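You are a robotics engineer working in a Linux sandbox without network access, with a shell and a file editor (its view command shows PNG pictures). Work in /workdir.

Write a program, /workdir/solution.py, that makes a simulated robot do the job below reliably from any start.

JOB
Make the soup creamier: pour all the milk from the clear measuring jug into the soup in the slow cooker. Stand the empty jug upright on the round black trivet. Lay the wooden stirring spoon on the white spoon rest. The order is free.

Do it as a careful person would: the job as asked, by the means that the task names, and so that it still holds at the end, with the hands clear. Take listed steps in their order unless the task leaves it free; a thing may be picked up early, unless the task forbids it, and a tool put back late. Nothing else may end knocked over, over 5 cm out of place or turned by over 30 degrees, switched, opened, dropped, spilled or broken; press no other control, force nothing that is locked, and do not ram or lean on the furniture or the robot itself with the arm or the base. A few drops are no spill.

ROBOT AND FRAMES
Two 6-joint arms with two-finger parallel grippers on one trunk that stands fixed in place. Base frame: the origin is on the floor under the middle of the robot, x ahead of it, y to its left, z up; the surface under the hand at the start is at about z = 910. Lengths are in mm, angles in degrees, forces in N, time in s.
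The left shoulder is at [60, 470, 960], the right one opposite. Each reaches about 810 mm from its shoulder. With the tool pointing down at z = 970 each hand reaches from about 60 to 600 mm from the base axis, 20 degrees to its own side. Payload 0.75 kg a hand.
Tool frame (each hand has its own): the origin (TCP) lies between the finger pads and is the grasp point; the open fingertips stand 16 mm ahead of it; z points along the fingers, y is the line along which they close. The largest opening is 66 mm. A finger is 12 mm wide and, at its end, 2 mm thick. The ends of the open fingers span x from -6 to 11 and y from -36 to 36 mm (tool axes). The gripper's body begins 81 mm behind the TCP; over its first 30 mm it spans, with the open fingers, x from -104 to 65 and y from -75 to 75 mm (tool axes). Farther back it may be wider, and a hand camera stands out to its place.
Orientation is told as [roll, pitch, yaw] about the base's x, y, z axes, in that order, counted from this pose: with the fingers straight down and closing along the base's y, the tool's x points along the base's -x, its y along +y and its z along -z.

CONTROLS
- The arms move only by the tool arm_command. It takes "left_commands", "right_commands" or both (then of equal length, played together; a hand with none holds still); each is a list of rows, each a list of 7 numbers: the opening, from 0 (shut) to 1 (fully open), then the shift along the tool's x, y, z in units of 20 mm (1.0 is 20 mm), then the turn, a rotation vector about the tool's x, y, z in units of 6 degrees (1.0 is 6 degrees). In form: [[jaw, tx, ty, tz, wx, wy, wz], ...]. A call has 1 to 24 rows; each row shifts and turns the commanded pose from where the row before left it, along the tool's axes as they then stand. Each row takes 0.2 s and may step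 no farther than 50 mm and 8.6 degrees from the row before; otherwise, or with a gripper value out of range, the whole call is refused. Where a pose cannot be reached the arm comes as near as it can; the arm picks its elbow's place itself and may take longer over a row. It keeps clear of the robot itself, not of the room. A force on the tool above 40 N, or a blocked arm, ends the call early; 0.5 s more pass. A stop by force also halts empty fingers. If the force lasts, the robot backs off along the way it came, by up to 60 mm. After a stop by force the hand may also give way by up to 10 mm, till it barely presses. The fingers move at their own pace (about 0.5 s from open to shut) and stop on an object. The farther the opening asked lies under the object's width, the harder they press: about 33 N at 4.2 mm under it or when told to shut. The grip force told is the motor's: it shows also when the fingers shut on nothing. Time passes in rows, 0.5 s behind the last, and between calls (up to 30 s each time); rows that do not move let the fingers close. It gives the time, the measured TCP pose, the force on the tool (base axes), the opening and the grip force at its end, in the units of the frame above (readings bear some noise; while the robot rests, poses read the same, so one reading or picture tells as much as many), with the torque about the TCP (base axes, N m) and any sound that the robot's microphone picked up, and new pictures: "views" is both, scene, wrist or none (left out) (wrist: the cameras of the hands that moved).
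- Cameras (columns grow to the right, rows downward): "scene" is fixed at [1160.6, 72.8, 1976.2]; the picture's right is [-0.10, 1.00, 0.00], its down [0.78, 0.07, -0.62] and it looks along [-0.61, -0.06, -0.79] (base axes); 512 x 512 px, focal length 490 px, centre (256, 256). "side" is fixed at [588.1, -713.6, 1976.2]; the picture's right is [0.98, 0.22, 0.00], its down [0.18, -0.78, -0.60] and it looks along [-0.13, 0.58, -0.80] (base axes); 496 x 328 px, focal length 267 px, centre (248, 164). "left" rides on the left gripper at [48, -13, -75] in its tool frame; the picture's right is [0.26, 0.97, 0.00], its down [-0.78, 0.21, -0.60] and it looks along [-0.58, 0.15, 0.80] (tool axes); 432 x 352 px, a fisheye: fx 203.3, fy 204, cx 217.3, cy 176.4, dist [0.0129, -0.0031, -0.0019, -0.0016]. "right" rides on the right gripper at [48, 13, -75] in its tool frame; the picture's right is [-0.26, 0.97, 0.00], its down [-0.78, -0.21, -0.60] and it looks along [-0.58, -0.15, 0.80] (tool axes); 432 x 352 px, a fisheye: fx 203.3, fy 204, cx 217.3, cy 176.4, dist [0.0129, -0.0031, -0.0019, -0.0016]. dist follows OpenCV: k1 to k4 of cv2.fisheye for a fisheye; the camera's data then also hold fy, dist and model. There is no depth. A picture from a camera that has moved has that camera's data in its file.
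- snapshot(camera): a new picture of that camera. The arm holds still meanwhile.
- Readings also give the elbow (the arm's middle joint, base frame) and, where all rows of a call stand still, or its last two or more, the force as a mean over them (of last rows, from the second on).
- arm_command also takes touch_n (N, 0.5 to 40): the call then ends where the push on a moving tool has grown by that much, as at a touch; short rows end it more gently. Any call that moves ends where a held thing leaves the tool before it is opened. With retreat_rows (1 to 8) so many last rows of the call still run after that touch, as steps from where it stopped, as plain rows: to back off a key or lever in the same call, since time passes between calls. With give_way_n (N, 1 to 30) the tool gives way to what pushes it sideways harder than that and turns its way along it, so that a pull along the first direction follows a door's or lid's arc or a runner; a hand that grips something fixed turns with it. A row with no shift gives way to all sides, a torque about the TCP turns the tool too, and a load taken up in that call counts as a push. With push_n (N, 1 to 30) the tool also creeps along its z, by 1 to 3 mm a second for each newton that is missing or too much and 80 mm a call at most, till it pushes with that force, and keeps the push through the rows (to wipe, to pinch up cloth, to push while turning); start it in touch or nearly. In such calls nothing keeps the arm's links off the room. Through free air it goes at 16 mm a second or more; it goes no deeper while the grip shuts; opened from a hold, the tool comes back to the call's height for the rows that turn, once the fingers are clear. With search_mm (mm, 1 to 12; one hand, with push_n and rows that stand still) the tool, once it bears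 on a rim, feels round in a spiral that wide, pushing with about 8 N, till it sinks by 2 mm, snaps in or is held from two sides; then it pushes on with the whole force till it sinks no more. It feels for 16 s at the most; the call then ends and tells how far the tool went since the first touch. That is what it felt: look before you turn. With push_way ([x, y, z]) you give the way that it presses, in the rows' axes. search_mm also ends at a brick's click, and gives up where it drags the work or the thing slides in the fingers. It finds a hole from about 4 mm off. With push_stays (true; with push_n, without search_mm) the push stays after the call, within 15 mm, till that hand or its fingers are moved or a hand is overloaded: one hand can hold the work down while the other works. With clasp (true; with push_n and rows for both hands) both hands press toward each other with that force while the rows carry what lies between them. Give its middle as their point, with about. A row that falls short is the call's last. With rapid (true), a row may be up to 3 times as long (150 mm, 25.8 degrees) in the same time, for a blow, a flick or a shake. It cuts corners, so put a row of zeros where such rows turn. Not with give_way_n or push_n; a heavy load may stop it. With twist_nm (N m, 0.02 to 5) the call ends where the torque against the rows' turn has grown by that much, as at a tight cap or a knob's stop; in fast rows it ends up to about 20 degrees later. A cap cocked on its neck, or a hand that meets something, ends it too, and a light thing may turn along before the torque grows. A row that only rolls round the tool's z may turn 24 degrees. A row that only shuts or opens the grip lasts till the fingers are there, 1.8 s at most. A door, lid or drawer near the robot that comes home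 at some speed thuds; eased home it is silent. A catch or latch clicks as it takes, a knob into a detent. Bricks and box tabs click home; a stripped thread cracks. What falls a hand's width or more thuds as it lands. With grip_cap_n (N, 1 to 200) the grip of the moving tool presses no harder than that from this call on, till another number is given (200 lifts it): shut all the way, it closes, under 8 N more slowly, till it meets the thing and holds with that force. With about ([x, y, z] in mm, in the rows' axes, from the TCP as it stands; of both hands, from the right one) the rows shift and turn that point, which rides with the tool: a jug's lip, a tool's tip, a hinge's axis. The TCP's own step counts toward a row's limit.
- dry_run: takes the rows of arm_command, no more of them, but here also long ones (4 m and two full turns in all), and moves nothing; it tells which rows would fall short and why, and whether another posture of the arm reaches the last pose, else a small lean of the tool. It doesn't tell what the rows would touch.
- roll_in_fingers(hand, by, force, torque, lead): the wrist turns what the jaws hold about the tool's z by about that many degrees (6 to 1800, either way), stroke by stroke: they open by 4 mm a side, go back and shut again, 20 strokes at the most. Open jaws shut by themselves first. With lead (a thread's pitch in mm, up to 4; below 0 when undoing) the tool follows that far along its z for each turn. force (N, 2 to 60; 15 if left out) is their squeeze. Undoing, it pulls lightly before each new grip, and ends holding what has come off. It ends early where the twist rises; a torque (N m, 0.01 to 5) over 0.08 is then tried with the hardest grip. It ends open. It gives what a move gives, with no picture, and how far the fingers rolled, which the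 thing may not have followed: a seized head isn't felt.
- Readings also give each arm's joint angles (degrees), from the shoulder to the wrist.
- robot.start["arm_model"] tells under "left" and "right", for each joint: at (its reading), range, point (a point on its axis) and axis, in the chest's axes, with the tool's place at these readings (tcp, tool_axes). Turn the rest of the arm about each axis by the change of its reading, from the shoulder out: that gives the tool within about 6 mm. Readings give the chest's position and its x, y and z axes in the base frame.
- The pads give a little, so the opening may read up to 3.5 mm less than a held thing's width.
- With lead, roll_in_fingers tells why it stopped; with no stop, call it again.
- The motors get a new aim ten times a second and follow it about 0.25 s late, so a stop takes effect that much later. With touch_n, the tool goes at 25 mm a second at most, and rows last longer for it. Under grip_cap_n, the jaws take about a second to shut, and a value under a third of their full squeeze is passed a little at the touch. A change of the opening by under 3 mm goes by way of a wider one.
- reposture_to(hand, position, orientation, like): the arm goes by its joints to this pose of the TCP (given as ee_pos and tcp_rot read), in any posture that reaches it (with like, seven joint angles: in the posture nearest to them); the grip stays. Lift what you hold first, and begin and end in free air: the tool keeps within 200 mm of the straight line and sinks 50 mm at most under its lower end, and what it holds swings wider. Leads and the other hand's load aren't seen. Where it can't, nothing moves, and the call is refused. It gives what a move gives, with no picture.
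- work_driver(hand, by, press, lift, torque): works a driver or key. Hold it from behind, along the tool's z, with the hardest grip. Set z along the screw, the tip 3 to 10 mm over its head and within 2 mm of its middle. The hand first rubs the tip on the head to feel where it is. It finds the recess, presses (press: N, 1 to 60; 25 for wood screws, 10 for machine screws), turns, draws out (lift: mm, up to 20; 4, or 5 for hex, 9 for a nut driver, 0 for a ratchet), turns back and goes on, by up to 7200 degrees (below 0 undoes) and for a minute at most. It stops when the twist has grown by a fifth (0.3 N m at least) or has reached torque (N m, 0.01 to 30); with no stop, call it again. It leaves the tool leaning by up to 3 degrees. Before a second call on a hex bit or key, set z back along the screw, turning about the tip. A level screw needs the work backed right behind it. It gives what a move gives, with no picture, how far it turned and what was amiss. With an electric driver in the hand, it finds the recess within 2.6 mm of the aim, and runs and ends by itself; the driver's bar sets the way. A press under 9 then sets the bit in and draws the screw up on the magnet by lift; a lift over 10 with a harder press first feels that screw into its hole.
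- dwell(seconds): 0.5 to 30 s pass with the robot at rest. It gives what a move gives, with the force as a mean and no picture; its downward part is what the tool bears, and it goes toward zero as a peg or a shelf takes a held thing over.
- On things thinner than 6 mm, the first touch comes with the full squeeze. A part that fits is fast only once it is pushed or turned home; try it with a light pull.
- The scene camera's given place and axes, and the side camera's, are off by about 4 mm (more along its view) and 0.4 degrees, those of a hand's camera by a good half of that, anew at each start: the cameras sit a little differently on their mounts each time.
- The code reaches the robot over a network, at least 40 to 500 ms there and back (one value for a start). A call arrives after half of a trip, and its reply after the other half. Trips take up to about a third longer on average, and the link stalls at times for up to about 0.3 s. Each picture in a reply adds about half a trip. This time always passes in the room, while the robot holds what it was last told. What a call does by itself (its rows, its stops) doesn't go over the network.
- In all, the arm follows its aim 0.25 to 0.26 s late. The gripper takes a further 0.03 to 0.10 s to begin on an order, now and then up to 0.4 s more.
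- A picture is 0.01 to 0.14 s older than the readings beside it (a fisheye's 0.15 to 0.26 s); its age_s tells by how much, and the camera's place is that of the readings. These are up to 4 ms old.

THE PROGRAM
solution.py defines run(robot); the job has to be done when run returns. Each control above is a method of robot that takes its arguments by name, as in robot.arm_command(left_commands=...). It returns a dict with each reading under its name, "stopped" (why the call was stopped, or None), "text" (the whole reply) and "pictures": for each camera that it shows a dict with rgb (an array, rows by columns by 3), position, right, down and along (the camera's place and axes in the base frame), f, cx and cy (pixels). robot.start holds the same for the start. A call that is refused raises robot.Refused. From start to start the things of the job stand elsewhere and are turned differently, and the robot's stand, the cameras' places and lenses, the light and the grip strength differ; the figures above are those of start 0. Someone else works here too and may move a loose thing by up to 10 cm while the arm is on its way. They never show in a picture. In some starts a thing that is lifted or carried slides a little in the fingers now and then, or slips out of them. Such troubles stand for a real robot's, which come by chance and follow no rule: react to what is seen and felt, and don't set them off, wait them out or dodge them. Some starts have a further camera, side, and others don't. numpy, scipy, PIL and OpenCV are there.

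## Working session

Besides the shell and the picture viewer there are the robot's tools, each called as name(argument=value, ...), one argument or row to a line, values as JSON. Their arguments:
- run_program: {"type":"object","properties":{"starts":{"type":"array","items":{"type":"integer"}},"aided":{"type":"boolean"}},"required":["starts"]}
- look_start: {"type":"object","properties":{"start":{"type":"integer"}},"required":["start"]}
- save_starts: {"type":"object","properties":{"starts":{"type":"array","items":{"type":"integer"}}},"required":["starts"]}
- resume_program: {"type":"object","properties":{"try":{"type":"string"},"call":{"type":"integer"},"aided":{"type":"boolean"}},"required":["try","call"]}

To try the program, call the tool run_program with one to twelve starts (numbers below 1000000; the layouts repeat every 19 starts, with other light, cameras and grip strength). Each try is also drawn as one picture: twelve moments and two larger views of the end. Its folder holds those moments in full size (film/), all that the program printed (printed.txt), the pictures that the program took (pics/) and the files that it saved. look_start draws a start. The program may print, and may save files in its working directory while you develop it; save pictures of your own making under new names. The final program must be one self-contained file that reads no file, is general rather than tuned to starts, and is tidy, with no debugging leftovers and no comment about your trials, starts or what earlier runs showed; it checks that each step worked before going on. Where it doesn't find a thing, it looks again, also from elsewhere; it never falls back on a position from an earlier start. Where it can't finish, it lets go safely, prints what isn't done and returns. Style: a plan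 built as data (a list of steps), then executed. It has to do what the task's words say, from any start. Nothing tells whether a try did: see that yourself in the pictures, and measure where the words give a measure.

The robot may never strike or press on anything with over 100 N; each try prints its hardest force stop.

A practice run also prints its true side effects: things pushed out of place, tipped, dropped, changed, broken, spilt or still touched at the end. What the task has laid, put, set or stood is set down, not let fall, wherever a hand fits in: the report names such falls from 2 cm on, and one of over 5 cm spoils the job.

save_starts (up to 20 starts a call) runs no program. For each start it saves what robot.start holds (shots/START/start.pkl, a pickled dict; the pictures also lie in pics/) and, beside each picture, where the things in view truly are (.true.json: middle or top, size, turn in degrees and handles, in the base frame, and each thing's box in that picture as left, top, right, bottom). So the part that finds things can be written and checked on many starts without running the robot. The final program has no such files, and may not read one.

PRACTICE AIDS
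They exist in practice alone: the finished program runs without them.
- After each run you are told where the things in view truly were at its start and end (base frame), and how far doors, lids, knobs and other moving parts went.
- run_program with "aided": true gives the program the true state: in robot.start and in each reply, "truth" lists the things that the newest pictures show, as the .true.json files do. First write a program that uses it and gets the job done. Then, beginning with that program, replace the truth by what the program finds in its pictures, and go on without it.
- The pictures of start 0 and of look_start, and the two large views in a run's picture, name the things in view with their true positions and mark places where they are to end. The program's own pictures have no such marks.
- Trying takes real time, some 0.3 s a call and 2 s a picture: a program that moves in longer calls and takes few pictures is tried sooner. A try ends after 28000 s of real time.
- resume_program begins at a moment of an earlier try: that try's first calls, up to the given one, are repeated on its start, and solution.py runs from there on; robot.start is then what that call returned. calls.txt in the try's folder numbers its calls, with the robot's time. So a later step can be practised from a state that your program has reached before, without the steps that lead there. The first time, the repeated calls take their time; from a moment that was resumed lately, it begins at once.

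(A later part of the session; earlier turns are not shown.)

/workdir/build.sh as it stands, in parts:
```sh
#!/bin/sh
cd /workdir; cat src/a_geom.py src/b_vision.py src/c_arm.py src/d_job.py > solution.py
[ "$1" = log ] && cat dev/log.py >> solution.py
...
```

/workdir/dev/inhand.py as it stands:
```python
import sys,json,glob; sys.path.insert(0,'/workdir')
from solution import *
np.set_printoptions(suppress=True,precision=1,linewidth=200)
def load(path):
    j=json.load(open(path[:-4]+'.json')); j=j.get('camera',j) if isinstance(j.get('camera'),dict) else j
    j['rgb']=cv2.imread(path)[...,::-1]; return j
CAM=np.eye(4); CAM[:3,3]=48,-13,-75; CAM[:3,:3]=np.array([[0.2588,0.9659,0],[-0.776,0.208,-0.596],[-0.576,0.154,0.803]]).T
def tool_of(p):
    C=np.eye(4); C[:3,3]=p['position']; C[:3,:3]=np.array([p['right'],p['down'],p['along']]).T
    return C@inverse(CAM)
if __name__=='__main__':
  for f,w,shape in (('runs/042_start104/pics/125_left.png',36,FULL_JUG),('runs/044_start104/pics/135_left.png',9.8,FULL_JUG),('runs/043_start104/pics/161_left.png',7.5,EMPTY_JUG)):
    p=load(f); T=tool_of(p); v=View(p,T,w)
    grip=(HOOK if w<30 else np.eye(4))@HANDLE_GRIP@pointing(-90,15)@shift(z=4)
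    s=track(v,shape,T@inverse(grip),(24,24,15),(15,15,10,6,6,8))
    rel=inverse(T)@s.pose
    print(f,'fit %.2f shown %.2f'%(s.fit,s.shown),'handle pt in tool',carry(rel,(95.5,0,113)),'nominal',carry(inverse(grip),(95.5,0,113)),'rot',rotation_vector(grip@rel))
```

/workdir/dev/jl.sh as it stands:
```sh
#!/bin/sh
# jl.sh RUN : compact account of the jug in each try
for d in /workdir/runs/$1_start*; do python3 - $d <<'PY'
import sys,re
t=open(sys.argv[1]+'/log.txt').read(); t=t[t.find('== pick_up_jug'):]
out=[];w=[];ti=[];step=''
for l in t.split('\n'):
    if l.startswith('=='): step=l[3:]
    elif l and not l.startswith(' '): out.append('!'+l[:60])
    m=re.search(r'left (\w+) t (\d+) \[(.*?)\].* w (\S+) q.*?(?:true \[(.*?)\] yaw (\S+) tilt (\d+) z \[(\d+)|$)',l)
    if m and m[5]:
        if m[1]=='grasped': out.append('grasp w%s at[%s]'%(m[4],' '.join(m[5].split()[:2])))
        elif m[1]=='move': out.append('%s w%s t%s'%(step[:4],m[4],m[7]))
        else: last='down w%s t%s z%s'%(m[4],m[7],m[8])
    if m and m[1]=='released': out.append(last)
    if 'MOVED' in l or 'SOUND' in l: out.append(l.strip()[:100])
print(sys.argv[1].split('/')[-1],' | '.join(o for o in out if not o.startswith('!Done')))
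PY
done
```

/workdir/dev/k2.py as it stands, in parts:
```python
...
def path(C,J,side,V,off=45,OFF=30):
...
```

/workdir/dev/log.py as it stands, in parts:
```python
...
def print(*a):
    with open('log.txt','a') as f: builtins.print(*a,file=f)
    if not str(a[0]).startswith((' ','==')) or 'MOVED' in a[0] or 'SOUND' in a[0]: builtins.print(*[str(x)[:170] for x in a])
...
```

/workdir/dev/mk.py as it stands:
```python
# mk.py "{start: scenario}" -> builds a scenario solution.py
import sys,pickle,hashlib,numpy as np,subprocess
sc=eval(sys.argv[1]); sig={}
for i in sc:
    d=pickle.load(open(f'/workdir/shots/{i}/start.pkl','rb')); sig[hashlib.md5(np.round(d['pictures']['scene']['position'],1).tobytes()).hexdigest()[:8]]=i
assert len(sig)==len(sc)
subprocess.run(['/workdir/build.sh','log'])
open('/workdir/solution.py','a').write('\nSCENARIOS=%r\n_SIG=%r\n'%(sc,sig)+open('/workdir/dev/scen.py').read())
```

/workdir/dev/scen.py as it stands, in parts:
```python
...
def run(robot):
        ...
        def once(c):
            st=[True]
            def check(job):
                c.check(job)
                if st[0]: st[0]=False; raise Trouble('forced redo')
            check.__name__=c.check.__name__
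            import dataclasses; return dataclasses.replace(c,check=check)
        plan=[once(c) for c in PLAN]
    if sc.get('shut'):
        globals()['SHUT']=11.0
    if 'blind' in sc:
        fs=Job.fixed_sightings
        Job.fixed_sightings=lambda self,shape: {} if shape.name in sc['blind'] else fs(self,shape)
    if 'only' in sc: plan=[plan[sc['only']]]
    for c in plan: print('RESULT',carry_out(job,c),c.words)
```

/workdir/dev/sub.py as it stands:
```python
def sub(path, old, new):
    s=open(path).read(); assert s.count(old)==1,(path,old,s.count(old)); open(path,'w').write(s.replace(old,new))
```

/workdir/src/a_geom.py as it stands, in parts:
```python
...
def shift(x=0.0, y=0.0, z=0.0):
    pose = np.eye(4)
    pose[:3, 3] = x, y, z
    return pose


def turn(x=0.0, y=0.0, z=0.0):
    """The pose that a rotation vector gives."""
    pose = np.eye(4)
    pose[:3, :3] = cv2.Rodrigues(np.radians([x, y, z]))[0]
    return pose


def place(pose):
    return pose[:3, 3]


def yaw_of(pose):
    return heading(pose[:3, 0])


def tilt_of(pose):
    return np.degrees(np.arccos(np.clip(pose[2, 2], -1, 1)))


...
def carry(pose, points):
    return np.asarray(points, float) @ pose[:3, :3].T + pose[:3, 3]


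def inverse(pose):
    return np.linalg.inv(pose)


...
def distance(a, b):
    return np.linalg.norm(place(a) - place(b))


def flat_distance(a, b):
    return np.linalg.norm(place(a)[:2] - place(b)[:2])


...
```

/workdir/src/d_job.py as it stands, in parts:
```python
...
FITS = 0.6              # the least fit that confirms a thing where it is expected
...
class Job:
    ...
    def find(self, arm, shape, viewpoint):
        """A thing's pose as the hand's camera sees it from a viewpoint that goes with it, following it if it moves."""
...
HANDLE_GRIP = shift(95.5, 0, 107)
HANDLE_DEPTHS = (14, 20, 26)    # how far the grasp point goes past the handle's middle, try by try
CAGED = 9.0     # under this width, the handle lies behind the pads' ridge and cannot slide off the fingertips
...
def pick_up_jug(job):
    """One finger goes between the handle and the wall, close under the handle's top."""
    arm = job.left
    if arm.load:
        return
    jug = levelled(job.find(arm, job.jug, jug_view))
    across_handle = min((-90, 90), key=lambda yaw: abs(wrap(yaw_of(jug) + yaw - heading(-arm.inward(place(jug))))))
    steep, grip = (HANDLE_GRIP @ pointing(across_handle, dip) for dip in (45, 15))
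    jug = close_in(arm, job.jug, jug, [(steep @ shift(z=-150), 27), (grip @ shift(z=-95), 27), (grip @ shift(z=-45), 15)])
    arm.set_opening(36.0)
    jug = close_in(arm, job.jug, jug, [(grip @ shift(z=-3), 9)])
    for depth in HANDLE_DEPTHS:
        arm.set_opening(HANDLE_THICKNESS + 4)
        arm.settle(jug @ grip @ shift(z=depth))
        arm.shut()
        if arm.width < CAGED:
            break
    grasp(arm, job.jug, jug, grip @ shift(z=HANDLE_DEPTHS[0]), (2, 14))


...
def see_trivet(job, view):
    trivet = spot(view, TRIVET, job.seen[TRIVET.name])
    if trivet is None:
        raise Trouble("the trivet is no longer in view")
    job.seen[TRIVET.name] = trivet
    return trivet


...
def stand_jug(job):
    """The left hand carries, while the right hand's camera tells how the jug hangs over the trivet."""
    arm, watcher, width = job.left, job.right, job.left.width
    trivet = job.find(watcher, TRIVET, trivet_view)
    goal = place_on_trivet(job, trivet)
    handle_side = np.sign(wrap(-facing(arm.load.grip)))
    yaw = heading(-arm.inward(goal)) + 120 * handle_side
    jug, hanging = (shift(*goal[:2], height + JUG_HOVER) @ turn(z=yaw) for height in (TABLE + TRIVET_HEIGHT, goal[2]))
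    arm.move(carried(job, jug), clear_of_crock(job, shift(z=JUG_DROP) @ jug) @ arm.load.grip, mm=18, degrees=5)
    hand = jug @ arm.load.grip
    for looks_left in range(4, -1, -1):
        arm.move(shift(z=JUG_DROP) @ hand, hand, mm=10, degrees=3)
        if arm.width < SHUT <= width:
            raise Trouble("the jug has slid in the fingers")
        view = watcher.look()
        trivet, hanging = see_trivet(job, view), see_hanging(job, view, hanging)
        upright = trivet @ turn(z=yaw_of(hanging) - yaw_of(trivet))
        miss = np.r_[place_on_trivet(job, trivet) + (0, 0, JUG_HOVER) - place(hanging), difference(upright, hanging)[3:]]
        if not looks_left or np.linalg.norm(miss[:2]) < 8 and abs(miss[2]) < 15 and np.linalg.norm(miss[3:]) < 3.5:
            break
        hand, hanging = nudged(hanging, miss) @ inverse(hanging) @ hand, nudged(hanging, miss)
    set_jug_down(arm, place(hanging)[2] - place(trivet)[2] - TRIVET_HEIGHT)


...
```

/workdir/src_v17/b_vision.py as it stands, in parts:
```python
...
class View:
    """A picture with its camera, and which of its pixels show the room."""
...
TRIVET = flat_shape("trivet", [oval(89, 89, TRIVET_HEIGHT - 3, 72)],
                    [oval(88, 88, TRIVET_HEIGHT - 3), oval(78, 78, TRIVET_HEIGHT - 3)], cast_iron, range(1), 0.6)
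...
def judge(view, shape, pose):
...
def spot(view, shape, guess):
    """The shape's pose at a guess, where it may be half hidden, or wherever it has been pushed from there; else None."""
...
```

```bash
cd /workdir; dev/jl.sh 050; echo; sed -n '/== lay_spoon/,/== find_crock/p' runs/050_start5/log.txt | cut -c1-260 | head -70
```

```text
050_start13 grasp w5.8 at[345. 194.] | lift w5.8 t2 | lift w4.9 t7 | pour w4.8 t7 | pour w4.8 t65 | pour w3.6 t111 | pour w3.6 t111 | righ w2.6 t14 | stan w2.9 t13 | stan w2.9 t1 | down w2.9 t1 z928
050_start26 grasp w5.8 at[382. 149.] | lift w5.7 t4 | lift w5.7 t3 | pour w5.7 t3 | pour w5.7 t61 | pour w5.5 t105 | pour w5.5 t105 | righ w5.5 t2 | stan w5.5 t2 | stan w5.5 t1 | down w5.6 t2 z927
050_start36 grasp w8.4 at[390.8 151.] | lift w8.1 t5 | lift w6.2 t9 | pour w5.8 t9 | pour w5.8 t64 | pour w5.7 t108 | pour w5.7 t108 | righ w4.0 t11 | stan w3.4 t13 | stan w3.2 t4 | down w3.2 t3 z927
050_start38 grasp w6.1 at[388. 146.] | lift w6.1 t3 | lift w5.3 t16 | pour w3.9 t13 | pour w2.9 t62 | pour w2.0 t104 | pour w2.0 t104 | righ w1.6 t18 | stan w0.9 t17 | stan w0.9 t1 | down w0.9 t2 z927
050_start39 grasp w5.9 at[436. 201.] | lift w5.9 t6 | lift w5.9 t8 | pour w5.9 t8 | pour w5.9 t65 | pour w5.6 t109 | pour w5.6 t109 | righ w5.6 t7 | stan w5.6 t7 | stan w5.6 t3 | stan w5.6 t4 | down w5.6 t1 z928
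050_start48 grasp w4.8 at[338.2 191.9] | lift w5.0 t2 | lift w5.0 t6 | pour w5.0 t4 | pour w5.0 t57 | pour w4.5 t101 | pour w4.5 t100 | righ w4.1 t7 | stan w3.8 t9 | stan w3.8 t6 | stan w3.8 t8 | down w3.8 t10 z917
050_start5 grasp w8.4 at[341.8 88.8] | lift w8.2 t4 | lift w8.2 t2 | pour w6.4 t3 | pour w6.4 t62 | pour w6.4 t105 | pour w6.4 t105 | righ w6.4 t3 | stan w6.3 t3 | stan w6.3 t4 | stan w6.3 t2 | down w6.4 t3 z925
050_start51 grasp w5.3 at[345.2 196.] | lift w5.2 t1 | lift w5.2 t6 | pour w5.2 t8 | pour w5.2 t66 | pour w5.1 t110 | pour w5.1 t110 | righ w5.1 t8 | stan w5.1 t7 | stan w5.1 t4 | stan w5.1 t2 | down w5.2 t5 z923
050_start53 grasp w5.4 at[374.1 194.6] | lift w5.6 t3 | lift w5.6 t5 | pour w5.1 t4 | pour w5.1 t62 | pour w4.8 t106 | pour w4.8 t106 | righ w4.8 t6 | stan w4.8 t4 | stan w4.8 t0 | down w5.0 t2 z926
050_start60 grasp w5.8 at[332. 201.] | lift w5.6 t5 | lift w5.6 t5 | pour w5.6 t4 | pour w4.6 t62 | pour w4.4 t106 | pour w4.4 t106 | righ w4.4 t6 | stan w4.4 t4 | stan w4.4 t1 | down w4.4 t2 z927
050_start61 grasp w5.6 at[376.2 134.9] | lift w5.4 t2 | lift w5.4 t4 | pour w5.2 t6 | pour w5.1 t63 | pour w4.6 t106 | pour w4.6 t106 | righ w4.6 t7 | stan w4.6 t5 | stan w4.6 t6 | stan w4.6 t7 | down w4.8 t6 z921
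050_start74 grasp w6.2 at[382. 151.] | lift w6.2 t5 | lift w5.9 t6 | pour w6.0 t6 | pour w5.9 t64 | pour w4.5 t106 | pour w4.5 t106 | righ w4.0 t9 | stan w4.0 t8 | stan w4.0 t1 | down w4.0 t2 z927

== lay_spoon
   #14 scene search spoon rest [ 494.9 -414.7  911.3  -95.6   -0.1    0. ] merit 0.97 fit 0.97 shown 1.00 col 0.95 true [ 488. -404.  925.] yaw -95.0 tilt 7 z [904.0, 945.0]
   #15 side search spoon rest [ 492.5 -416.4  912.   -94.8   -0.2   -0. ] merit 0.91 fit 0.91 shown 1.00 col 0.99 true [ 488. -404.  925.] yaw -95.0 tilt 7 z [904.0, 945.0]
   right move t 55 [ 333.4 -371.4  981.7] err [ -1.7   0.8 -10.3] F [1.8, 0.2, -10.4] tw -0.06 gf 32.8 w 22.3 q [ 20. -10. 117.  -0.  74. 120.]  true [ 327. -402.  972.] yaw 81.0 tilt 3 z [962.0, 982.0] 
   right move t 63 [ 490.9 -416.1  991.5] err [-2.4  3.  -0.5] F [-19.0, -0.9, -6.8] tw -0.01 gf 32.6 w 22.1 q [  7.  16.  83.   0.  82. -78.]  true [ 492. -387.  982.] yaw -94.0 tilt 10 z [962.0, 1001.0] 
   #16 scene search spoon rest [ 675.2 -114.4  909.9   82.1    0.    -0. ] merit 0.55 fit 0.55 shown 1.00 col 0.96 true [ 488. -404.  925.] yaw -95.0 tilt 7 z [904.0, 945.0]
   #17 side search spoon rest [507.5 -80.7 910.1 -55.8  -0.   -0. ] merit 0.62 fit 0.62 shown 1.00 col 0.99 true [ 488. -404.  925.] yaw -95.0 tilt 7 z [904.0, 945.0]
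   lower to 943.0
   right lower t 70 [ 494.7 -418.8  977.8] err [-0.4  2.   2.3] F [-6.4, -1.2, 1.8] tw 0.04 gf 32.8 w 22.1 q [  7.  17.  84.  -0.  80. -79.]  true [ 496. -390.  968.] yaw -94.0 tilt 10 z [949.0, 987.0] 
   right lower t 71 [ 496.3 -418.5  975.4] err [1.2 2.3 3.9] F [2.7, -0.5, 7.1] tw 0.03 gf 33.4 w 22.1 q [  7.  17.  84.  -0.  79. -79.]  true [ 498. -389.  966.] yaw -94.0 tilt 10 z [946.0, 985.0] 
   right lower t 72 [ 496.  -418.6  971.9] err [0.9 2.2 4.4] F [3.7, -0.5, 6.1] tw 0.06 gf 32.6 w 22.1 q [  7.  17.  84.  -0.  79. -79.]  true [ 497. -389.  962.] yaw -94.0 tilt 10 z [943.0, 981.0] 
   right lower t 72 [ 496.4 -418.3  968.3] err [1.3 2.5 4.8] F [2.5, 0.1, 6.4] tw 0.04 gf 32.8 w 22.1 q [  7.  17.  85.  -0.  78. -79.]  true [ 498. -389.  958.] yaw -94.0 tilt 10 z [939.0, 977.0] 
   right lower t 73 [ 496.7 -418.4  964.2] err [1.6 2.4 4.7] F [3.6, -0.5, 5.2] tw -0.01 gf 32.7 w 22.1 q [  7.  17.  85.  -0.  77. -79.]  true [ 498. -389.  954.] yaw -94.0 tilt 10 z [935.0, 973.0] 
   right lower t 74 [ 496.5 -418.2  960. ] err [1.4 2.6 4.5] F [2.6, 0.8, 6.0] tw 0.02 gf 32.7 w 22.1 q [  7.  17.  86.  -0.  77. -79.]  true [ 498. -389.  950.] yaw -94.0 tilt 10 z [931.0, 969.0] 
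   right lower t 75 [ 496.2 -418.5  955.7] err [1.1 2.3 4.2] F [3.1, 0.4, 6.5] tw 0.02 gf 33.5 w 22.1 q [  7.  18.  86.  -0.  76. -79.]  true [ 498. -389.  946.] yaw -95.0 tilt 10 z [927.0, 965.0] 
   right lower t 75 [ 496.5 -418.7  952.1] err [1.4 2.1 4.6] F [1.5, -0.9, 6.5] tw 0.03 gf 33.0 w 22.1 q [  7.  18.  87.  -0.  75. -79.]  true [ 498. -389.  942.] yaw -95.0 tilt 10 z [923.0, 961.0] 
   right lower t 76 [ 496.4 -418.5  947.9] err [1.3 2.3 4.4] F [2.6, 0.2, 7.2] tw 0.04 gf 33.0 w 22.1 q [  7.  18.  87.  -0.  74. -79.]  true [ 498. -389.  937.] yaw -94.0 tilt 10 z [924.0, 950.0] 
   right lower t 77 [ 496.8 -418.4  944.9] err [1.7 2.4 5.4] F [3.7, -0.4, 7.6] tw -0.00 gf 33.4 w 21.9 q [  7.  18.  88.  -0.  74. -79.]  true [ 498. -389.  932.] yaw -94.0 tilt 12 z [914.0, 950.0] 
   right lower t 78 [ 497.7 -418.4  944.3] err [2.6 2.4 8.8] F [7.5, 0.0, 15.2] tw 0.03 gf 32.9 w 21.9 q [  7.  18.  88.  -0.  73. -79.]  true [ 499. -389.  932.] yaw -94.0 tilt 11 z [914.0, 950.0] 
   right lower t 79 [ 497.7 -417.7  938.7] err [0. 0. 0.] F [10.3, 1.8, 1.5] tw 0.02 gf 32.9 w 20.2 q [  7.  19.  88.  -0.  73. -79.] stopped in row 1 (right hand): the force on the tool passed its limit at 40 N (the readings are from after the stop); the comm
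lay spoon: the right arm did not get there: stopped in row 1 (right hand): the force on the tool passed its limit at 40 N (the readings are from after the stop); the commanded pose is now the measured one
== draw_back
== uncover_rest
== measure_rest
== pick_up_spoon
== lay_spoon
   #18 scene search spoon rest [ 675.6 -113.8  909.8   82.5    0.    -0. ] merit 0.55 fit 0.55 shown 1.00 col 0.95 true [ 496. -404.  925.] yaw -96.0 tilt 11 z [902.0, 948.0]
   #19 side search spoon rest [507.7 -80.4 910.1 -55.6  -0.   -0. ] merit 0.61 fit 0.61 shown 1.00 col 0.99 true [ 496. -404.  925.] yaw -96.0 tilt 11 z [902.0, 948.0]
   right move t 82 [ 495.4 -418.   982.2] err [-2.3 -0.3 -9.8] F [0.7, 0.3, -9.3] tw 0.00 gf 33.0 w 20.1 q [  7.  17.  82.  -0.  82. -79.]  true [ 497. -389.  981.] yaw -94.0 tilt 11 z [967.0, 995.0] 
   #20 scene search spoon rest [ 675.6 -115.7  909.    81.5    0.    -0.1] merit 0.52 fit 0.52 shown 1.00 col 0.96 true [ 497. -405.  925.] yaw -96.0 tilt 16 z [899.0, 952.0]
   #21 side search spoon rest [507.8 -80.3 910.  -55.5  -0.   -0. ] merit 0.62 fit 0.62 shown 1.00 col 0.99 true [ 497. -405.  925.] yaw -96.0 tilt 16 z [899.0, 952.0]
   lower to 943.0
   right lower t 87 [ 494.4 -418.5  974.4] err [1.1 0.6 0.4] F [17.1, 3.0, 2.7] tw 0.03 gf 32.7 w 20.1 q [  7.  16.  84.  -0.  79. -79.]  true [ 496. -390.  973.] yaw -94.0 tilt 10 z [961.0, 986.0] 
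   right lower t 88 [ 493.7 -418.7  971.1] err [0.4 0.4 1.1] F [15.6, 2.1, 3.1] tw 0.07 gf 33.0 w 20.1 q [  7.  16.  85.  -0.  78. -79.]  true [ 495. -390.  970.] yaw -94.0 tilt 10 z [957.0, 983.0] 
   right lower t 88 [ 494.1 -418.6  969.4] err [0.8 0.5 3.4] F [13.7, 2.7, 3.7] tw 0.03 gf 32.8 w 20.1 q [  7.  16.  85.  -0.  78. -79.]  true [ 496. -390.  968.] yaw -94.0 tilt 10 z [956.0, 980.0] 
   right lower t 89 [ 494.3 -418.8  966.3] err [1.  0.3 4.3] F [12.7, 2.3, 4.4] tw 0.07 gf 33.3 w 20.1 q [  7.  16.  86.  -0.  77. -79.]  true [ 496. -390.  965.] yaw -94.0 tilt 9 z [953.0, 977.0] 
   right lower t 90 [ 494.3 -418.5  963.9] err [1.  0.6 5.9] F [10.1, 2.0, 3.9] tw 0.02 gf 32.9 w 20.1 q [  7.  16.  86.  -0.  76. -79.]  true [ 496. -390.  963.] yaw -94.0 tilt 9 z [951.0, 975.0] 
   right lower t 91 [ 494.7 -418.7  960.9] err [1.4 0.4 6.9] F [9.7, 2.3, 4.3] tw 0.07 gf 33.4 w 20.1 q [  7.  16.  87.  -0.  76. -79.]  true [ 496. -390.  960.] yaw -94.0 tilt 9 z [948.0, 972.0] 
   right lower t 91 [ 493.9 -418.8  958.1] err [0.6 0.3 8.1] F [8.2, 0.7, 5.0] tw 0.00 gf 32.7 w 20.1 q [  7.  16.  88.  -0.  75. -79.]  true [ 496. -390.  957.] yaw -94.0 tilt 9 z [946.0, 969.0] 
   right lower t 92 [ 494.1 -418.8  955.9] err [0.8 0.3 9.9] F [7.3, 1.9, 5.1] tw 0.02 gf 32.4 w 20.1 q [  7.  17.  88.  -0.  74. -79.]  true [ 496. -390.  955.] yaw -94.0 tilt 9 z [943.0, 966.0] 
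   right lower t 93 [ 494.4 -418.9  953.3] err [ 1.1  0.2 11.3] F [4.7, 1.4, 5.9] tw 0.02 gf 33.1 w 20.1 q [  7.  17.  88.  -0.  74. -79.]  true [ 496. -390.  952.] yaw -94.0 tilt 9 z [941.0, 963.0] 
   right lower t 94 [ 495.3 -418.9  951. ] err [ 2.   0.2 13. ] F [3.3, 0.2, 5.7] tw 0.01 gf 33.1 w 20.1 q [  7.  17.  89.  -0.  73. -79.]  true [ 497. -390.  950.] yaw -94.0 tilt 8 z [939.0, 961.0] 
   right lower t 94 [ 494.8 -418.9  947.5] err [ 1.5  0.2 13.5] F [3.3, 0.5, 6.3] tw -0.01 gf 33.6 w 20.1 q [  7.  17.  89.  -0.  72. -79.]  true [ 496. -390.  947.] yaw -94.0 tilt 8 z [936.0, 957.0] 
   right lower t 95 [ 495.3 -418.9  943.3] err [ 2.   0.2 13.3] F [3.2, 0.6, 5.9] tw 0.00 gf 33.1 w 20.1 q [  7.  17.  90.  -0.  72. -79.]  true [ 497. -390.  942.] yaw -94.0 tilt 8 z [931.0, 953.0] 
   right lower t 96 [ 495.  -418.8  939.6] err [ 1.7  0.3 13.6] F [1.0, 0.1, 6.0] tw -0.03 gf 33.9 w 20.1 q [  7.  17.  90.  -0.  71. -79.]  true [ 497. -390.  939.] yaw -94.0 tilt 8 z [928.0, 950.0] 
   right lower t 97 [ 496.2 -418.7  938.3] err [ 2.9  0.4 16.3] F [4.6, -0.2, 9.3] tw 0.02 gf 33.0 w 20.1 q [  7.  17.  90.  -0.  70. -79.]  true [ 498. -390.  937.] yaw -94.0 tilt 8 z [927.0, 948.0] 
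   right lower t 98 [ 496.8 -418.8  937.2] err [ 3.5  0.3 19.2] F [11.0, 2.1, 19.4] tw 0.02 gf 33.3 w 20.1 q [  7.  17.  90.  -0.  70. -79.]  true [ 498. -390.  937.] yaw -94.0 tilt 8 z [926.0, 947.0] 
   right lower t 98 [ 495.5 -418.8  937.6] err [ 2.2  0.3 11.6] F [-6.3, -0.5, 3.7] tw 0.01 gf 32.6 w 20.1 q [  7.  17.  90.  -0.  70. -79.]  true [ 497. -390.  937.] yaw -94.0 tilt 8 z [926.0, 948.0] 
   right released t 100 [ 495.  -419.4  938. ] err [ 1.7 -0.3 12. ] F [-6.0, -0.4, 2.2] tw 0.03 gf 1.0 w 30.2 q [  7.  17.  90.  -0.  71. -79.]   
      true [ 497. -390.  937.] yaw -94.0 tilt 8 z [926.0, 948.0]
      true [ 499. -392.  932.] yaw -94.0 tilt 3 z [920.0, 944.0]
   right move t 104 [ 492.9 -419.3 1037. ] err [-0.4 -0.2 -9. ] F [0.4, -1.0, -9.4] tw 0.03 gf 0.0 w 30.1 q [  7.  16.  73.  -0.  92. -79.]   
== check_spoon
   right move t 107 [ 409.1 -414.9 1146.2] err [0.9 0.2 1.3] F [14.4, 2.9, 8.0] tw -0.03 gf 0.1 w 65.8 q [ 11. -12.  90.  -4.  83.  11.]   
   #23 right track wooden spoon [ 511.2 -392.2  924.4  -94.7   -3.3    1.4] merit 0.85 fit 0.85 shown 1.00 col 0.90 true [ 498. -392.  932.] yaw -93.0 tilt 3 z [920.0, 944.0]
   #23 right track spoon rest [ 506.7 -419.4  908.5  -94.7   -1.9   -1.2] merit 0.84 fit 1.00 shown 0.50 col 0.87 true [ 498. -404.  925.] yaw -95.0 tilt 12 z [901.0, 949.0]
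== park
== find_crock
```

```bash
cd /workdir; dev/jl.sh 041; for s in 48 61; do echo "== $s"; sed -n '/== stand_jug/,/== check_jug/p' runs/050_start$s/log.txt | grep -v "left lower" | sed -E 's/err \[[^]]*\]//; s/F \[[^]]*\]//; s/shown.*col [0-9.]*//' | cut -c1-200; done;  grep "left lower" runs/050_start48/log.txt | tail -6 | cut -c1-250
```

```text
041_start47 grasp w9.4 at[381.8 195.] | lift w9.4 t4 | lift w9.4 t4 | pour w9.4 t4 | pour w9.4 t59 | pour w9.2 t102 | pour w9.2 t101 | pour w9.2 t3 | stan w9.2 t1 | stan w9.2 t1 | down w9.2 t2 z927
041_start51 grasp w8.8 at[341.8 191.] | lift w8.7 t4 | lift w8.6 t7 | pour w8.6 t7 | pour w8.6 t65 | pour w8.4 t110 | pour w8.4 t110 | pour w8.3 t7 | stan w8.3 t7 | stan w8.3 t1 | down w8.3 t3 z926
041_start53 grasp w8.6 at[370.7 192.7] | lift w8.5 t3 | lift w8.5 t5 | pour w8.5 t4 | pour w8.5 t63 | pour w8.1 t107 | pour w8.1 t107 | pour w8.1 t5 | stan w8.1 t3 | stan w8.1 t1 | down w8.1 t2 z926
041_start61 grasp w8.2 at[369.2 134.9] | lift w8.3 t3 | lift w5.4 t8 | pour w5.4 t10 | pour w5.4 t63 | pour w5.3 t107 | pour w5.3 t107 | pour w2.9 t15 | stan w2.3 t14 | stan w2.6 t3 | down w2.3 t3 z925
041_start69 grasp w9.5 at[381. 148.] | lift w9.5 t1 | lift w9.5 t2 | pour w9.5 t2 | pour w9.5 t62 | pour w9.3 t105 | pour w9.3 t105 | pour w8.5 t4 | stan w8.5 t3 | stan w8.5 t4 | down w8.6 t0 z928
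041_start74 grasp w9.3 at[381. 148.] | lift w9.3 t6 | lift w9.1 t11 | pour w9.1 t11 | pour w8.8 t65 | pour w8.8 t108 | pour w8.8 t108 | pour w8.5 t10 | stan w8.5 t9 | stan w8.5 t4 | down w8.4 t1 z928
== 48
== stand_jug
   #31 scene search trivet [370.9 -38.9 912.   -2.4  -0.1   0.1] merit 0.74 fit 0.74  true [370. -30. 920.] yaw 90.0 tilt 0 z [911.0, 929.0]
   #32 side search trivet [372.8 -28.6 915.7  -5.1   0.    0.3] merit 0.92 fit 0.92  true [370. -30. 920.] yaw 90.0 tilt 0 z [911.0, 929.0]
   right move t 205 [ 280.9 -217.1 1228.5]   tw -0.01 gf 0.1 w 66.0 q [ 40. -22.  88.  15.  78. -23.]   
   #33 right track trivet [375.4 -43.6 909.5  -4.7  -0.2   0.1] merit 0.96 fit 0.96  true [370. -30. 920.] yaw 90.0 tilt 0 z [911.0, 929.0]
   left move t 214 [ 280.4  -58.6 1116. ]   tw -0.08 gf 33.1 w 3.8 q [ 57.  10.  95.  84.  30. -93.]  true [ 359.  -47. 1090.] yaw 180.0 tilt 9 z [1004.0, 1177.0] 
   #34 right track trivet [376.8 -40.4 908.5  -4.8   3.   -0.8] merit 0.81 fit 0.81  true [370. -30. 920.] yaw 90.0 tilt 0 z [911.0, 929.0]
   #34 right track measuring jug (empty) [ 368.6  -43.8  972.8 -179.9    6.    -4.9] merit 0.71 fit 0.71  true [ 358.  -47. 1047.] yaw 180.0 tilt 9 z [960.0, 1133.0]
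   #34 right track measuring jug (empty) [369.4 -43.1 969.8 177.2  -2.2  -4.9] merit 0.47 fit 0.47  true [ 358.  -47. 1047.] yaw 180.0 tilt 9 z [960.0, 1133.0]
   #34 right track measuring jug (empty) [ 368.5  -44.4  973.2 -180.     6.    -4.8] merit 0.70 fit 0.70  true [ 358.  -47. 1047.] yaw 180.0 tilt 9 z [960.0, 1133.0]
   #34 right track measuring jug (empty) [ 368.7  -43.9  972.9 -179.9    5.9   -4.9] merit 0.71 fit 0.71  true [ 358.  -47. 1047.] yaw 180.0 tilt 9 z [960.0, 1133.0]
   #34 right track measuring jug (empty) [ 364.4  -39.2  965.9 -175.2    4.5    1.1] merit 0.52 fit 0.52  true [ 358.  -47. 1047.] yaw 180.0 tilt 9 z [960.0, 1133.0]
   left move t 223 [ 297.   -51.5 1081.3]   tw -0.07 gf 32.2 w 3.8 q [  54.   13.   99.  100.   35. -107.]  true [ 370.   -42.2 1044. ] yaw 179.0 tilt 6 z [966.0, 1123.0] 
   #35 right track trivet [370.4 -48.4 911.2 -20.3   3.4  -6.9] merit 0.80 fit 0.80  true [370. -30. 920.] yaw 90.0 tilt 0 z [911.0, 929.0]
   #35 right track measuring jug (empty) [374.8 -44.  970.2 179.9   4.2  -0.4] merit 0.67 fit 0.67  true [ 370.   -41.2 1043. ] yaw 179.0 tilt 6 z [964.0, 1122.0]
   #35 right track measuring jug (empty) [374.3 -44.8 964.8 178.3   2.3   0.7] merit 0.65 fit 0.65  true [ 370.   -41.2 1043. ] yaw 179.0 tilt 6 z [964.0, 1122.0]
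   #35 right track measuring jug (empty) [374.9 -43.9 970.2 179.9   4.2  -0.4] merit 0.67 fit 0.67  true [ 370.   -41.2 1043. ] yaw 179.0 tilt 6 z [964.0, 1122.0]
   #35 right track measuring jug (empty) [374.9 -44.  970.2 179.8   4.2  -0.4] merit 0.66 fit 0.66  true [ 370.   -41.2 1043. ] yaw 179.0 tilt 6 z [964.0, 1122.0]
   #35 right track measuring jug (empty) [374.3 -44.8 964.9 178.3   2.3   0.7] merit 0.66 fit 0.66  true [ 370.   -41.2 1043. ] yaw 179.0 tilt 6 z [964.0, 1122.0]
   left move t 230 [ 281.9  -52.5 1077.8]   tw -0.07 gf 32.6 w 3.8 q [  57.   11.  103.  107.   32. -120.]  true [ 356.   -43.2 1050. ] yaw 179.0 tilt 8 z [963.0, 1137.0] 
   #36 right track trivet [370.4 -49.3 911.1 -22.6   2.8  -6.6] merit 0.84 fit 0.84  true [370. -30. 920.] yaw 90.0 tilt 0 z [911.0, 929.0]
   #36 right track measuring jug (empty) [369.3 -45.8 975.8 179.4   3.2  -6.9] merit 0.71 fit 0.71  true [ 356.   -43.2 1048. ] yaw 179.0 tilt 8 z [962.0, 1135.0]
   #36 right track measuring jug (empty) [369.3 -45.8 975.8 179.4   3.2  -6.8] merit 0.71 fit 0.71  true [ 356.   -43.2 1048. ] yaw 179.0 tilt 8 z [962.0, 1135.0]
   #36 right track measuring jug (empty) [369.3 -45.8 975.8 179.4   3.2  -6.9] merit 0.71 fit 0.71  true [ 356.   -43.2 1048. ] yaw 179.0 tilt 8 z [962.0, 1135.0]
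   #36 right track measuring jug (empty) [369.3 -45.9 975.9 179.4   3.2  -6.9] merit 0.70 fit 0.70  true [ 356.   -43.2 1048. ] yaw 179.0 tilt 8 z [962.0, 1135.0]
   #36 right track measuring jug (empty) [369.4 -42.4 973.  179.7   3.2  -6.5] merit 0.71 fit 0.71  true [ 356.   -43.2 1048. ] yaw 179.0 tilt 8 z [962.0, 1135.0]
   lower to 1034.8
   left released t 250 [ 279.9  -52.7 1032.6]   tw 0.09 gf 0.1 w 31.7 q [  57.   15.  107.  118.   35. -133.]   
      true [ 351.   -46.7 1006. ] yaw 177.0 tilt 10 z [917.0, 1095.0]
      true [ 361.   -42.5 1001. ] yaw 178.0 tilt 1 z [928.0, 1075.0]
   left move t 254 [ 280.9  -11.4 1022.9]   tw -0.13 gf 0.1 w 31.7 q [  53.   11.  115.  117.   39. -134.]   
   left move t 261 [ 298.8  468.7 1157. ]   tw 0.04 gf 0.3 w 65.7 q [  0. -20.  92.   0. 108.   0.]   
== check_jug
== 61
== stand_jug
   #49 scene search trivet [412.7 -65.1 910.6  -0.5  -0.1   0. ] merit 0.58 fit 0.70  true [420. -80. 920.] yaw 90.0 tilt 0 z [911.0, 929.0]
   #50 side search trivet [658.8 295.9 910.3  -0.2   0.    0. ] merit 0.67 fit 0.70  true [420. -80. 920.] yaw 90.0 tilt 0 z [911.0, 929.0]
   right move t 272 [ 285.5 -347.5 1192.3]   tw -0.05 gf 0.0 w 65.7 q [ 44. -30.  97. -20.  91.  40.]   
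   #51 right search trivet [ 418.3 -122.4  903.1   -1.3    1.7   -1.8] merit 0.85 fit 0.85  true [420. -80. 920.] yaw 90.0 tilt 0 z [911.0, 929.0]
   right move t 277 [ 328.9 -308.8 1214.2]   tw -0.01 gf 0.0 w 65.7 q [ 12. -23.  92.  30.  85. -48.]   
   #52 right track trivet [ 410.4 -104.7  886.6   -0.2   -2.3    2.3] merit 0.96 fit 0.96  true [420. -80. 920.] yaw 90.0 tilt 0 z [911.0, 929.0]
   left move t 285 [ 317.2 -121.3 1110.4]   tw -0.04 gf 32.6 w 4.6 q [ 58.  24.  75.  73.  31. -80.]  true [ 410. -106. 1078.] yaw -180.0 tilt 5 z [997.0, 1159.0] 
   #53 right track trivet [420.7 -92.8 870.9 -11.8   0.6   3.1] merit 0.90 fit 0.90  true [420. -80. 920.] yaw 90.0 tilt 0 z [911.0, 929.0]
   #53 right track measuring jug (empty) [ 396.3 -127.6  948.2 -175.5   -2.3    5.4] merit 0.61 fit 0.61  true [ 409. -108. 1039.] yaw -180.0 tilt 5 z [958.0, 1120.0]
   #53 right track measuring jug (empty) [ 397.6 -124.   943.7 -179.    -1.9    5.9] merit 0.68 fit 0.68  true [ 409. -108. 1039.] yaw -180.0 tilt 5 z [958.0, 1120.0]
   #53 right track measuring jug (empty) [ 397.7 -123.7  942.5 -170.2    2.7    2.2] merit 0.54 fit 0.54  true [ 409. -108. 1039.] yaw -180.0 tilt 5 z [958.0, 1120.0]
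   #53 right track measuring jug (empty) [ 391.6 -139.6  965.5 -179.4   -1.5   -6.7] merit 0.47 fit 0.47  true [ 409. -108. 1039.] yaw -180.0 tilt 5 z [958.0, 1120.0]
   #53 right track measuring jug (empty) [ 397.5 -124.   943.8 -179.    -1.9    5.9] merit 0.69 fit 0.69  true [ 409. -108. 1039.] yaw -180.0 tilt 5 z [958.0, 1120.0]
   left move t 293 [ 332.7  -97.  1049. ]   tw -0.05 gf 33.4 w 4.6 q [ 55.  24.  84.  83.  32. -96.]  true [ 427.  -82. 1022.] yaw 180.0 tilt 6 z [941.0, 1102.0] 
   #54 right track trivet [421.7 -90.5 868.9 -18.4   2.4   2.8] merit 0.89 fit 0.89  true [420. -80. 920.] yaw 90.0 tilt 0 z [911.0, 929.0]
   #54 right track measuring jug (empty) [ 415.9  -96.4  923.2 -178.8    1.     4.5] merit 0.70 fit 0.70  true [ 427.  -82. 1022.] yaw 180.0 tilt 6 z [941.0, 1102.0]
   #54 right track measuring jug (empty) [ 415.9  -96.5  923.2 -178.8    0.9    4.5] merit 0.69 fit 0.69  true [ 427.  -82. 1022.] yaw 180.0 tilt 6 z [941.0, 1102.0]
   #54 right track measuring jug (empty) [416.9 -94.9 923.4 179.4   2.9   3.7] merit 0.65 fit 0.65  true [ 427.  -82. 1022.] yaw 180.0 tilt 6 z [941.0, 1102.0]
   #54 right track measuring jug (empty) [ 415.9  -96.4  923.3 -178.8    1.     4.5] merit 0.70 fit 0.70  true [ 427.  -82. 1022.] yaw 180.0 tilt 6 z [941.0, 1102.0]
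   #54 right track measuring jug (empty) [ 415.8  -96.4  923.2 -178.8    1.     4.6] merit 0.70 fit 0.70  true [ 427.  -82. 1022.] yaw 180.0 tilt 6 z [941.0, 1102.0]
   left move t 299 [ 335.3  -93.6 1054.6]   tw -0.05 gf 33.2 w 4.6 q [ 55.  24.  83.  78.  31. -93.]  true [ 430.  -78. 1029.] yaw 180.0 tilt 7 z [950.0, 1109.0] 
   #55 right track trivet [421.6 -91.  868.  -16.4   1.5   2.3] merit 0.88 fit 0.88  true [420. -80. 920.] yaw 90.0 tilt 0 z [911.0, 929.0]
   #55 right track measuring jug (empty) [ 421.5  -88.8  931.5 -178.5    3.2    2.6] merit 0.69 fit 0.69  true [ 430.  -78. 1029.] yaw 180.0 tilt 7 z [950.0, 1109.0]
   #55 right track measuring jug (empty) [ 421.3  -88.3  930.8 -178.5    3.2    2.8] merit 0.69 fit 0.69  true [ 430.  -78. 1029.] yaw 180.0 tilt 7 z [950.0, 1109.0]
   #55 right track measuring jug (empty) [ 421.4  -88.8  931.6 -178.5    3.3    2.6] merit 0.69 fit 0.69  true [ 430.  -78. 1029.] yaw 180.0 tilt 7 z [950.0, 1109.0]
   #55 right track measuring jug (empty) [ 421.6  -88.8  931.5 -178.5    3.2    2.5] merit 0.69 fit 0.69  true [ 430.  -78. 1029.] yaw 180.0 tilt 7 z [950.0, 1109.0]
   #55 right track measuring jug (empty) [ 420.9  -87.7  927.3 -179.1    1.9    3.4] merit 0.67 fit 0.67  true [ 430.  -78. 1029.] yaw 180.0 tilt 7 z [950.0, 1109.0]
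   lower to 1010.0
   left released t 321 [ 334.5  -91.6 1008.7]   tw -0.08 gf 0.1 w 31.8 q [  55.   26.   89.   94.   31. -112.]   
      true [ 430.   -81.2 1004. ] yaw 179.0 tilt 6 z [921.0, 1087.0]
      true [ 437.   -78.3 1001. ] yaw -177.0 tilt 0 z [929.0, 1074.0]
   left move t 325 [334.4 -48.7 986.3]   tw 0.05 gf 0.1 w 31.8 q [  51.   22.   99.   98.   34. -119.]   
   left move t 331 [ 295.8  467.9 1158.1]   tw 0.05 gf 0.0 w 66.1 q [  1. -20.  92.  -0. 109.   0.]   
== check_jug
   left lower t 244 [ 281.4  -52.8 1045.2] err [ 2.1  0.6 -2. ] F [0.4, -2.7, 4.5] tw -0.01 gf 33.2 w 3.8 q [  57.   14.  106.  115.   34. -129.]  true [ 354.   -44.5 1016. ] yaw 178.0 tilt 8 z [929.0, 1103.0] 
   left lower t 244 [ 281.4  -52.6 1041.4] err [ 2.1  0.8 -1.8] F [1.9, -2.3, 5.6] tw -0.10 gf 33.2 w 3.8 q [  57.   15.  106.  116.   34. -130.]  true [ 353.   -44.5 1012. ] yaw 178.0 tilt 8 z [925.0, 1098.0] 
   left lower t 246 [ 281.3  -52.3 1037.7] err [ 2.   1.1 -1.5] F [1.3, -1.1, 5.5] tw -0.07 gf 33.6 w 3.8 q [  57.   15.  106.  117.   34. -132.]  true [ 353.   -44.5 1008. ] yaw 178.0 tilt 8 z [921.0, 1095.0] 
   left lower t 246 [ 281.4  -52.8 1034.9] err [ 2.1  0.6 -0.3] F [0.4, -2.2, 6.6] tw 0.00 gf 33.3 w 3.8 q [  57.   15.  107.  118.   35. -133.]  true [ 353.   -45.5 1005. ] yaw 178.0 tilt 8 z [919.0, 1092.0] 
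   left lower t 248 [ 281.   -52.9 1034.1] err [1.7 0.5 2.9] F [1.2, -2.5, 7.4] tw 0.12 gf 33.4 w 3.8 q [  57.   15.  107.  119.   35. -134.]  true [ 352.   -45.5 1005. ] yaw 178.0 tilt 9 z [918.0, 1093.0] 
   left lower t 249 [ 279.4  -52.7 1032.8] err [ 0.1  0.7 -6.4] F [-1.1, 2.9, -0.7] tw 0.38 gf 32.7 w 3.8 q [  57.   15.  107.  118.   35. -134.]  true [ 351.   -46.7 1006. ] yaw 177.0 tilt 10 z [917.0, 1095.0] 
```

```bash
cd /workdir; cat > dev/ref.py <<'EOF'
import sys,glob,pickle; sys.path.insert(0,'/workdir/dev')
from inhand import *
rows=[]
for f in sorted(glob.glob('runs/*/log.pkl')):
    if f<'runs/017': continue
    try: L=pickle.load(open(f,'rb'))
    except Exception as e: continue
    first=None; 
    ns=sorted({e['n'] for e in L if e['cam']=='right'})
    for n in ns:
        E=[e for e in L if e['n']==n]
        tr=[e for e in E if e['shape']=='trivet']; jg=[e for e in E if e['empty'] and e['fn']=='track']
        if tr and not jg and not any(e['empty'] for e in E): first=max(tr,key=lambda e:e['merit'])
        if tr and jg and first is not None and 'measuring jug' in jg[0]['truth']:
            t=max(tr,key=lambda e:e['merit']); j=max(jg,key=lambda e:e['merit']*max(e['shown'],.6)); T=j['truth']
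            o=T['measuring jug']; c=place(shift(*o['centre'])@turn(z=o['yaw'])@shift(x=-14)); tc=np.array(T['trivet']['centre']); tc[2]=910
            r=[]
            for ref in(first['pose'],t['pose'],shift(*place(t['pose']))):
                rel=inverse(ref@turn(z=-yaw_of(ref)))@j['pose']
                mid=carry(j['pose'],(0,0,73))-place(ref)
                r+=[tilt_of(rel)-o['tilt'],np.linalg.norm((mid-(c-tc))[:2]),(mid-(c-tc))[2]]
            rows.append(r+[distance(first['pose'],t['pose']),flat_distance(first['pose'],t['pose']),tilt_of(inverse(first['pose'])@t['pose']),first['shown'],first['merit']])
R=np.array(rows); print(len(R)); np.set_printoptions(precision=2)
print('first(tilt,flat,z) later(...) level(...) d flat dtilt shown merit')
print('mean',R.mean(0)); print('rms',np.sqrt((R**2).mean(0))); print('p95',np.percentile(abs(R),95,0)); print('max',abs(R).max(0)); print('min',R.min(0))
EOF
python3 dev/ref.py
```

```text
130
first(tilt,flat,z) later(...) level(...) d flat dtilt shown merit
mean [-0.87  6.91 -0.67 -1.1   7.3  -0.52 -0.04  7.3  -0.52  2.91  2.33  1.    1.    0.96]
rms [ 2.21  7.97  4.04  2.59 12.37  5.09  2.29 12.37  5.09 10.2   9.66  1.68  1.    0.96]
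p95 [ 3.73 12.46  6.28  5.16 12.02 12.12  4.02 12.02 12.12  5.57  5.39  3.38  1.    0.98]
max [ 12.77  25.35  22.84  14.35 113.22  24.01   9.99 113.22  24.01 103.14 103.1    7.86   1.     0.98]
min [-12.77   0.54  -6.31 -14.35   0.4   -7.13  -9.99   0.4   -7.13   0.19   0.07   0.01   1.     0.9 ]
```

```bash
cd /workdir; sed -i 's/^            rows.append(r+/            if distance(first["pose"],t["pose"])>9 or abs(r[0])>5 or r[1]>15: print(f,n,np.round(r,1),place(first["pose"]),place(t["pose"]),"%.2f %.2f %.2f"%(t["fit"],t["shown"],j["merit"]),tc,o["tilt"])\n            rows.append(r+/' dev/ref.py; python3 dev/ref.py | head -30
```

```text
runs/017_start36/log.pkl 34 [ -9.8   7.2   6.3 -11.2   5.9   4.   -7.3   5.9   4. ] [414.3 -78.7 914.7] [413.1 -79.  917. ] 0.77 1.00 0.40 [420. -80. 910.] 15
runs/017_start36/log.pkl 35 [-12.8   8.2   6.3 -14.4   7.1   4.6 -10.    7.1   4.6] [414.3 -78.7 914.7] [413.2 -79.  916.5] 0.76 1.00 0.38 [420. -80. 910.] 20
runs/018_start43/log.pkl 40 [ -7.2  20.   21.   -7.4 113.2  24.   -9.  113.2  24. ] [ 385.6 -140.7  911.6] [422.8 -44.5 908.6] 0.51 1.00 0.48 [ 370. -130.  910.] 11
runs/019_start39/log.pkl 22 [-0.8 10.6 -2.9 -3.  11.5 15.6 -2.6 11.5 15.6] [469.8 -53.6 894.1] [482.  -39.2 875.6] 0.77 1.00 0.59 [470. -30. 910.] 9
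runs/021_start54/log.pkl 34 [-5.3  6.   8.4 -5.1  5.2  7.7 -5.7  5.2  7.7] [371.5 -39.5 909.7] [371.4 -40.3 910.4] 0.73 1.00 0.42 [370. -30. 910.] 11
runs/021_start58/log.pkl 34 [-3.5 15.9 -6.3 -3.3 14.  -7.1 -5.2 14.  -7.1] [469.5 -53.5 897.7] [469.5 -51.5 898.5] 0.86 1.00 0.56 [470. -30. 910.] 10
runs/021_start63/log.pkl 59 [-3.8 25.3 22.8 -3.9 24.5 21.9 -2.8 24.5 21.9] [ 416.1 -105.6  934.9] [ 415.7 -106.4  935.8] 0.94 1.00 0.52 [ 420. -130.  910.] 6
runs/021_start63/log.pkl 60 [-6.7 20.5 17.8 -7.8 18.4 16.7 -3.1 18.4 16.7] [ 416.1 -105.6  934.9] [ 415.7 -107.7  936. ] 0.91 1.00 0.55 [ 420. -130.  910.] 8
runs/021_start63/log.pkl 74 [-5.8 10.7  4.4 -5.7 10.   3.4 -2.8 10.   3.4] [ 416.3 -106.2  935.8] [ 415.4 -107.   936.8] 0.87 1.00 0.48 [ 420. -130.  910.] 11
runs/050_start61/log.pkl 53 [-1.4 12.4  0.7 -1.3  4.8 16.4  1.2  4.8 16.4] [ 410.4 -104.7  886.6] [420.7 -92.8 870.9] 0.90 1.00 0.69 [420. -80. 910.] 5
runs/050_start61/log.pkl 54 [-2.  10.  -2.7 -3.7  8.7 15.1 -1.3  8.7 15.1] [ 410.4 -104.7  886.6] [421.7 -90.5 868.9] 0.89 1.00 0.70 [420. -80. 910.] 6
runs/050_start61/log.pkl 55 [-1.4 10.6 -1.2 -5.2  7.9 17.4 -2.8  7.9 17.4] [ 410.4 -104.7  886.6] [421.6 -91.  868. ] 0.88 1.00 0.69 [420. -80. 910.] 7
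130
first(tilt,flat,z) later(...) level(...) d flat dtilt shown merit
mean [-0.87  6.91 -0.67 -1.1   7.3  -0.52 -0.04  7.3  -0.52  2.91  2.33  1.    1.    0.96]
rms [ 2.21  7.97  4.04  2.59 12.37  5.09  2.29 12.37  5.09 10.2   9.66  1.68  1.    0.96]
p95 [ 3.73 12.46  6.28  5.16 12.02 12.12  4.02 12.02 12.12  5.57  5.39  3.38  1.    0.98]
max [ 12.77  25.35  22.84  14.35 113.22  24.01   9.99 113.22  24.01 103.14 103.1    7.86   1.     0.98]
min [-12.77   0.54  -6.31 -14.35   0.4   -7.13  -9.99   0.4   -7.13   0.19   0.07   0.01   1.     0.9 ]
```

```bash
cd /workdir; cat > dev/ref2.py <<'EOF'
import sys,glob,pickle; sys.path.insert(0,'/workdir/dev')
from inhand import *
rows=[]
for f in sorted(glob.glob('runs/*/log.pkl')):
    if f<'runs/017': continue
    try: L=pickle.load(open(f,'rb'))
    except Exception as e: continue
    pics=[p for p in sorted(glob.glob(f[:-8]+'/pics/*.png')) if not p.split('/')[-1].startswith('000')]
    first=None
    for n in sorted({e['n'] for e in L if e['cam']=='right'}):
        E=[e for e in L if e['n']==n]
        tr=[e for e in E if e['shape']=='trivet']; jg=[e for e in E if e['empty'] and e['fn']=='track']
        if tr and not jg and not any(e['empty'] for e in E): first=max(tr,key=lambda e:e['merit'])
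        if tr and jg and first is not None and n<=len(pics) and 'right' in pics[n-1]:
            v=View(load(pics[n-1]),tr[0]['tool'],tr[0]['opening'])
            rows.append([judge(v,TRIVET,shift(*d)@first['pose']).fit for d in((0,0),(4,0),(0,4),(8,0),(0,8),(0,-15),(15,0),(0,30))]+[tr[0]['fit']])
R=np.array(rows); print(len(R)); np.set_printoptions(precision=2)
print(np.percentile(R,[0,5,50,95,100],0))
EOF
OMP_NUM_THREADS=1 python3 dev/ref2.py
```

```text
130
[[0.55 0.26 0.35 0.37 0.2  0.17 0.21 0.1  0.51]
 [0.73 0.39 0.55 0.46 0.35 0.23 0.29 0.13 0.75]
 [0.88 0.52 0.7  0.58 0.45 0.36 0.4  0.2  0.88]
 [0.94 0.6  0.84 0.64 0.52
```

```bash
cd /workdir; cat > /tmp/e5.py <<'EOF'
exec(open('dev/sub.py').read())
D='src/d_job.py'
sub(D,'HANDLE_DEPTHS = (14, 20, 26)','HANDLE_DEPTHS = (10, 16, 22, 28)')
sub(D,'grip @ shift(z=HANDLE_DEPTHS[0]), (2, 14))','grip @ shift(z=HANDLE_DEPTHS[1]), (2, 14))')
sub(D,'''    trivet = spot(view, TRIVET, job.seen[TRIVET.name])
    if trivet is None:
''','''    """The trivet's pose as last seen while that fits the picture, else its new one."""
    trivet = job.seen[TRIVET.name]
    if judge(view, TRIVET, trivet).fit < FITS:
        trivet = spot(view, TRIVET, trivet)
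    if trivet is None:
''')
sub(D,'''    trivet = job.find(watcher, TRIVET, trivet_view)
''','''    level = trivet = job.find(watcher, TRIVET, trivet_view)
''')
sub(D,'''upright = trivet @ turn(z=yaw_of(hanging) - yaw_of(trivet))''','''upright = level @ turn(z=yaw_of(hanging) - yaw_of(level))''')
sub('dev/scen.py','''    if sc.get('shut'):''','''    if sc.get('deep'):
        globals()['HANDLE_DEPTHS']=(sc['deep'],sc['deep']); g0=grasp
        globals()['grasp']=lambda arm,shape,pose,grip,widths: g0(arm,shape,pose,grip,(-1,widths[1]))
    if sc.get('shut'):''')
EOF
python3 /tmp/e5.py && python3 dev/mk.py "{38:dict(only=1,deep=40),13:dict(only=1,deep=40),36:dict(only=1,deep=36),48:dict(only=1),61:dict(only=1,redo=1),74:dict(only=1,redo=1)}"
```

```text
1247 solution.py
```

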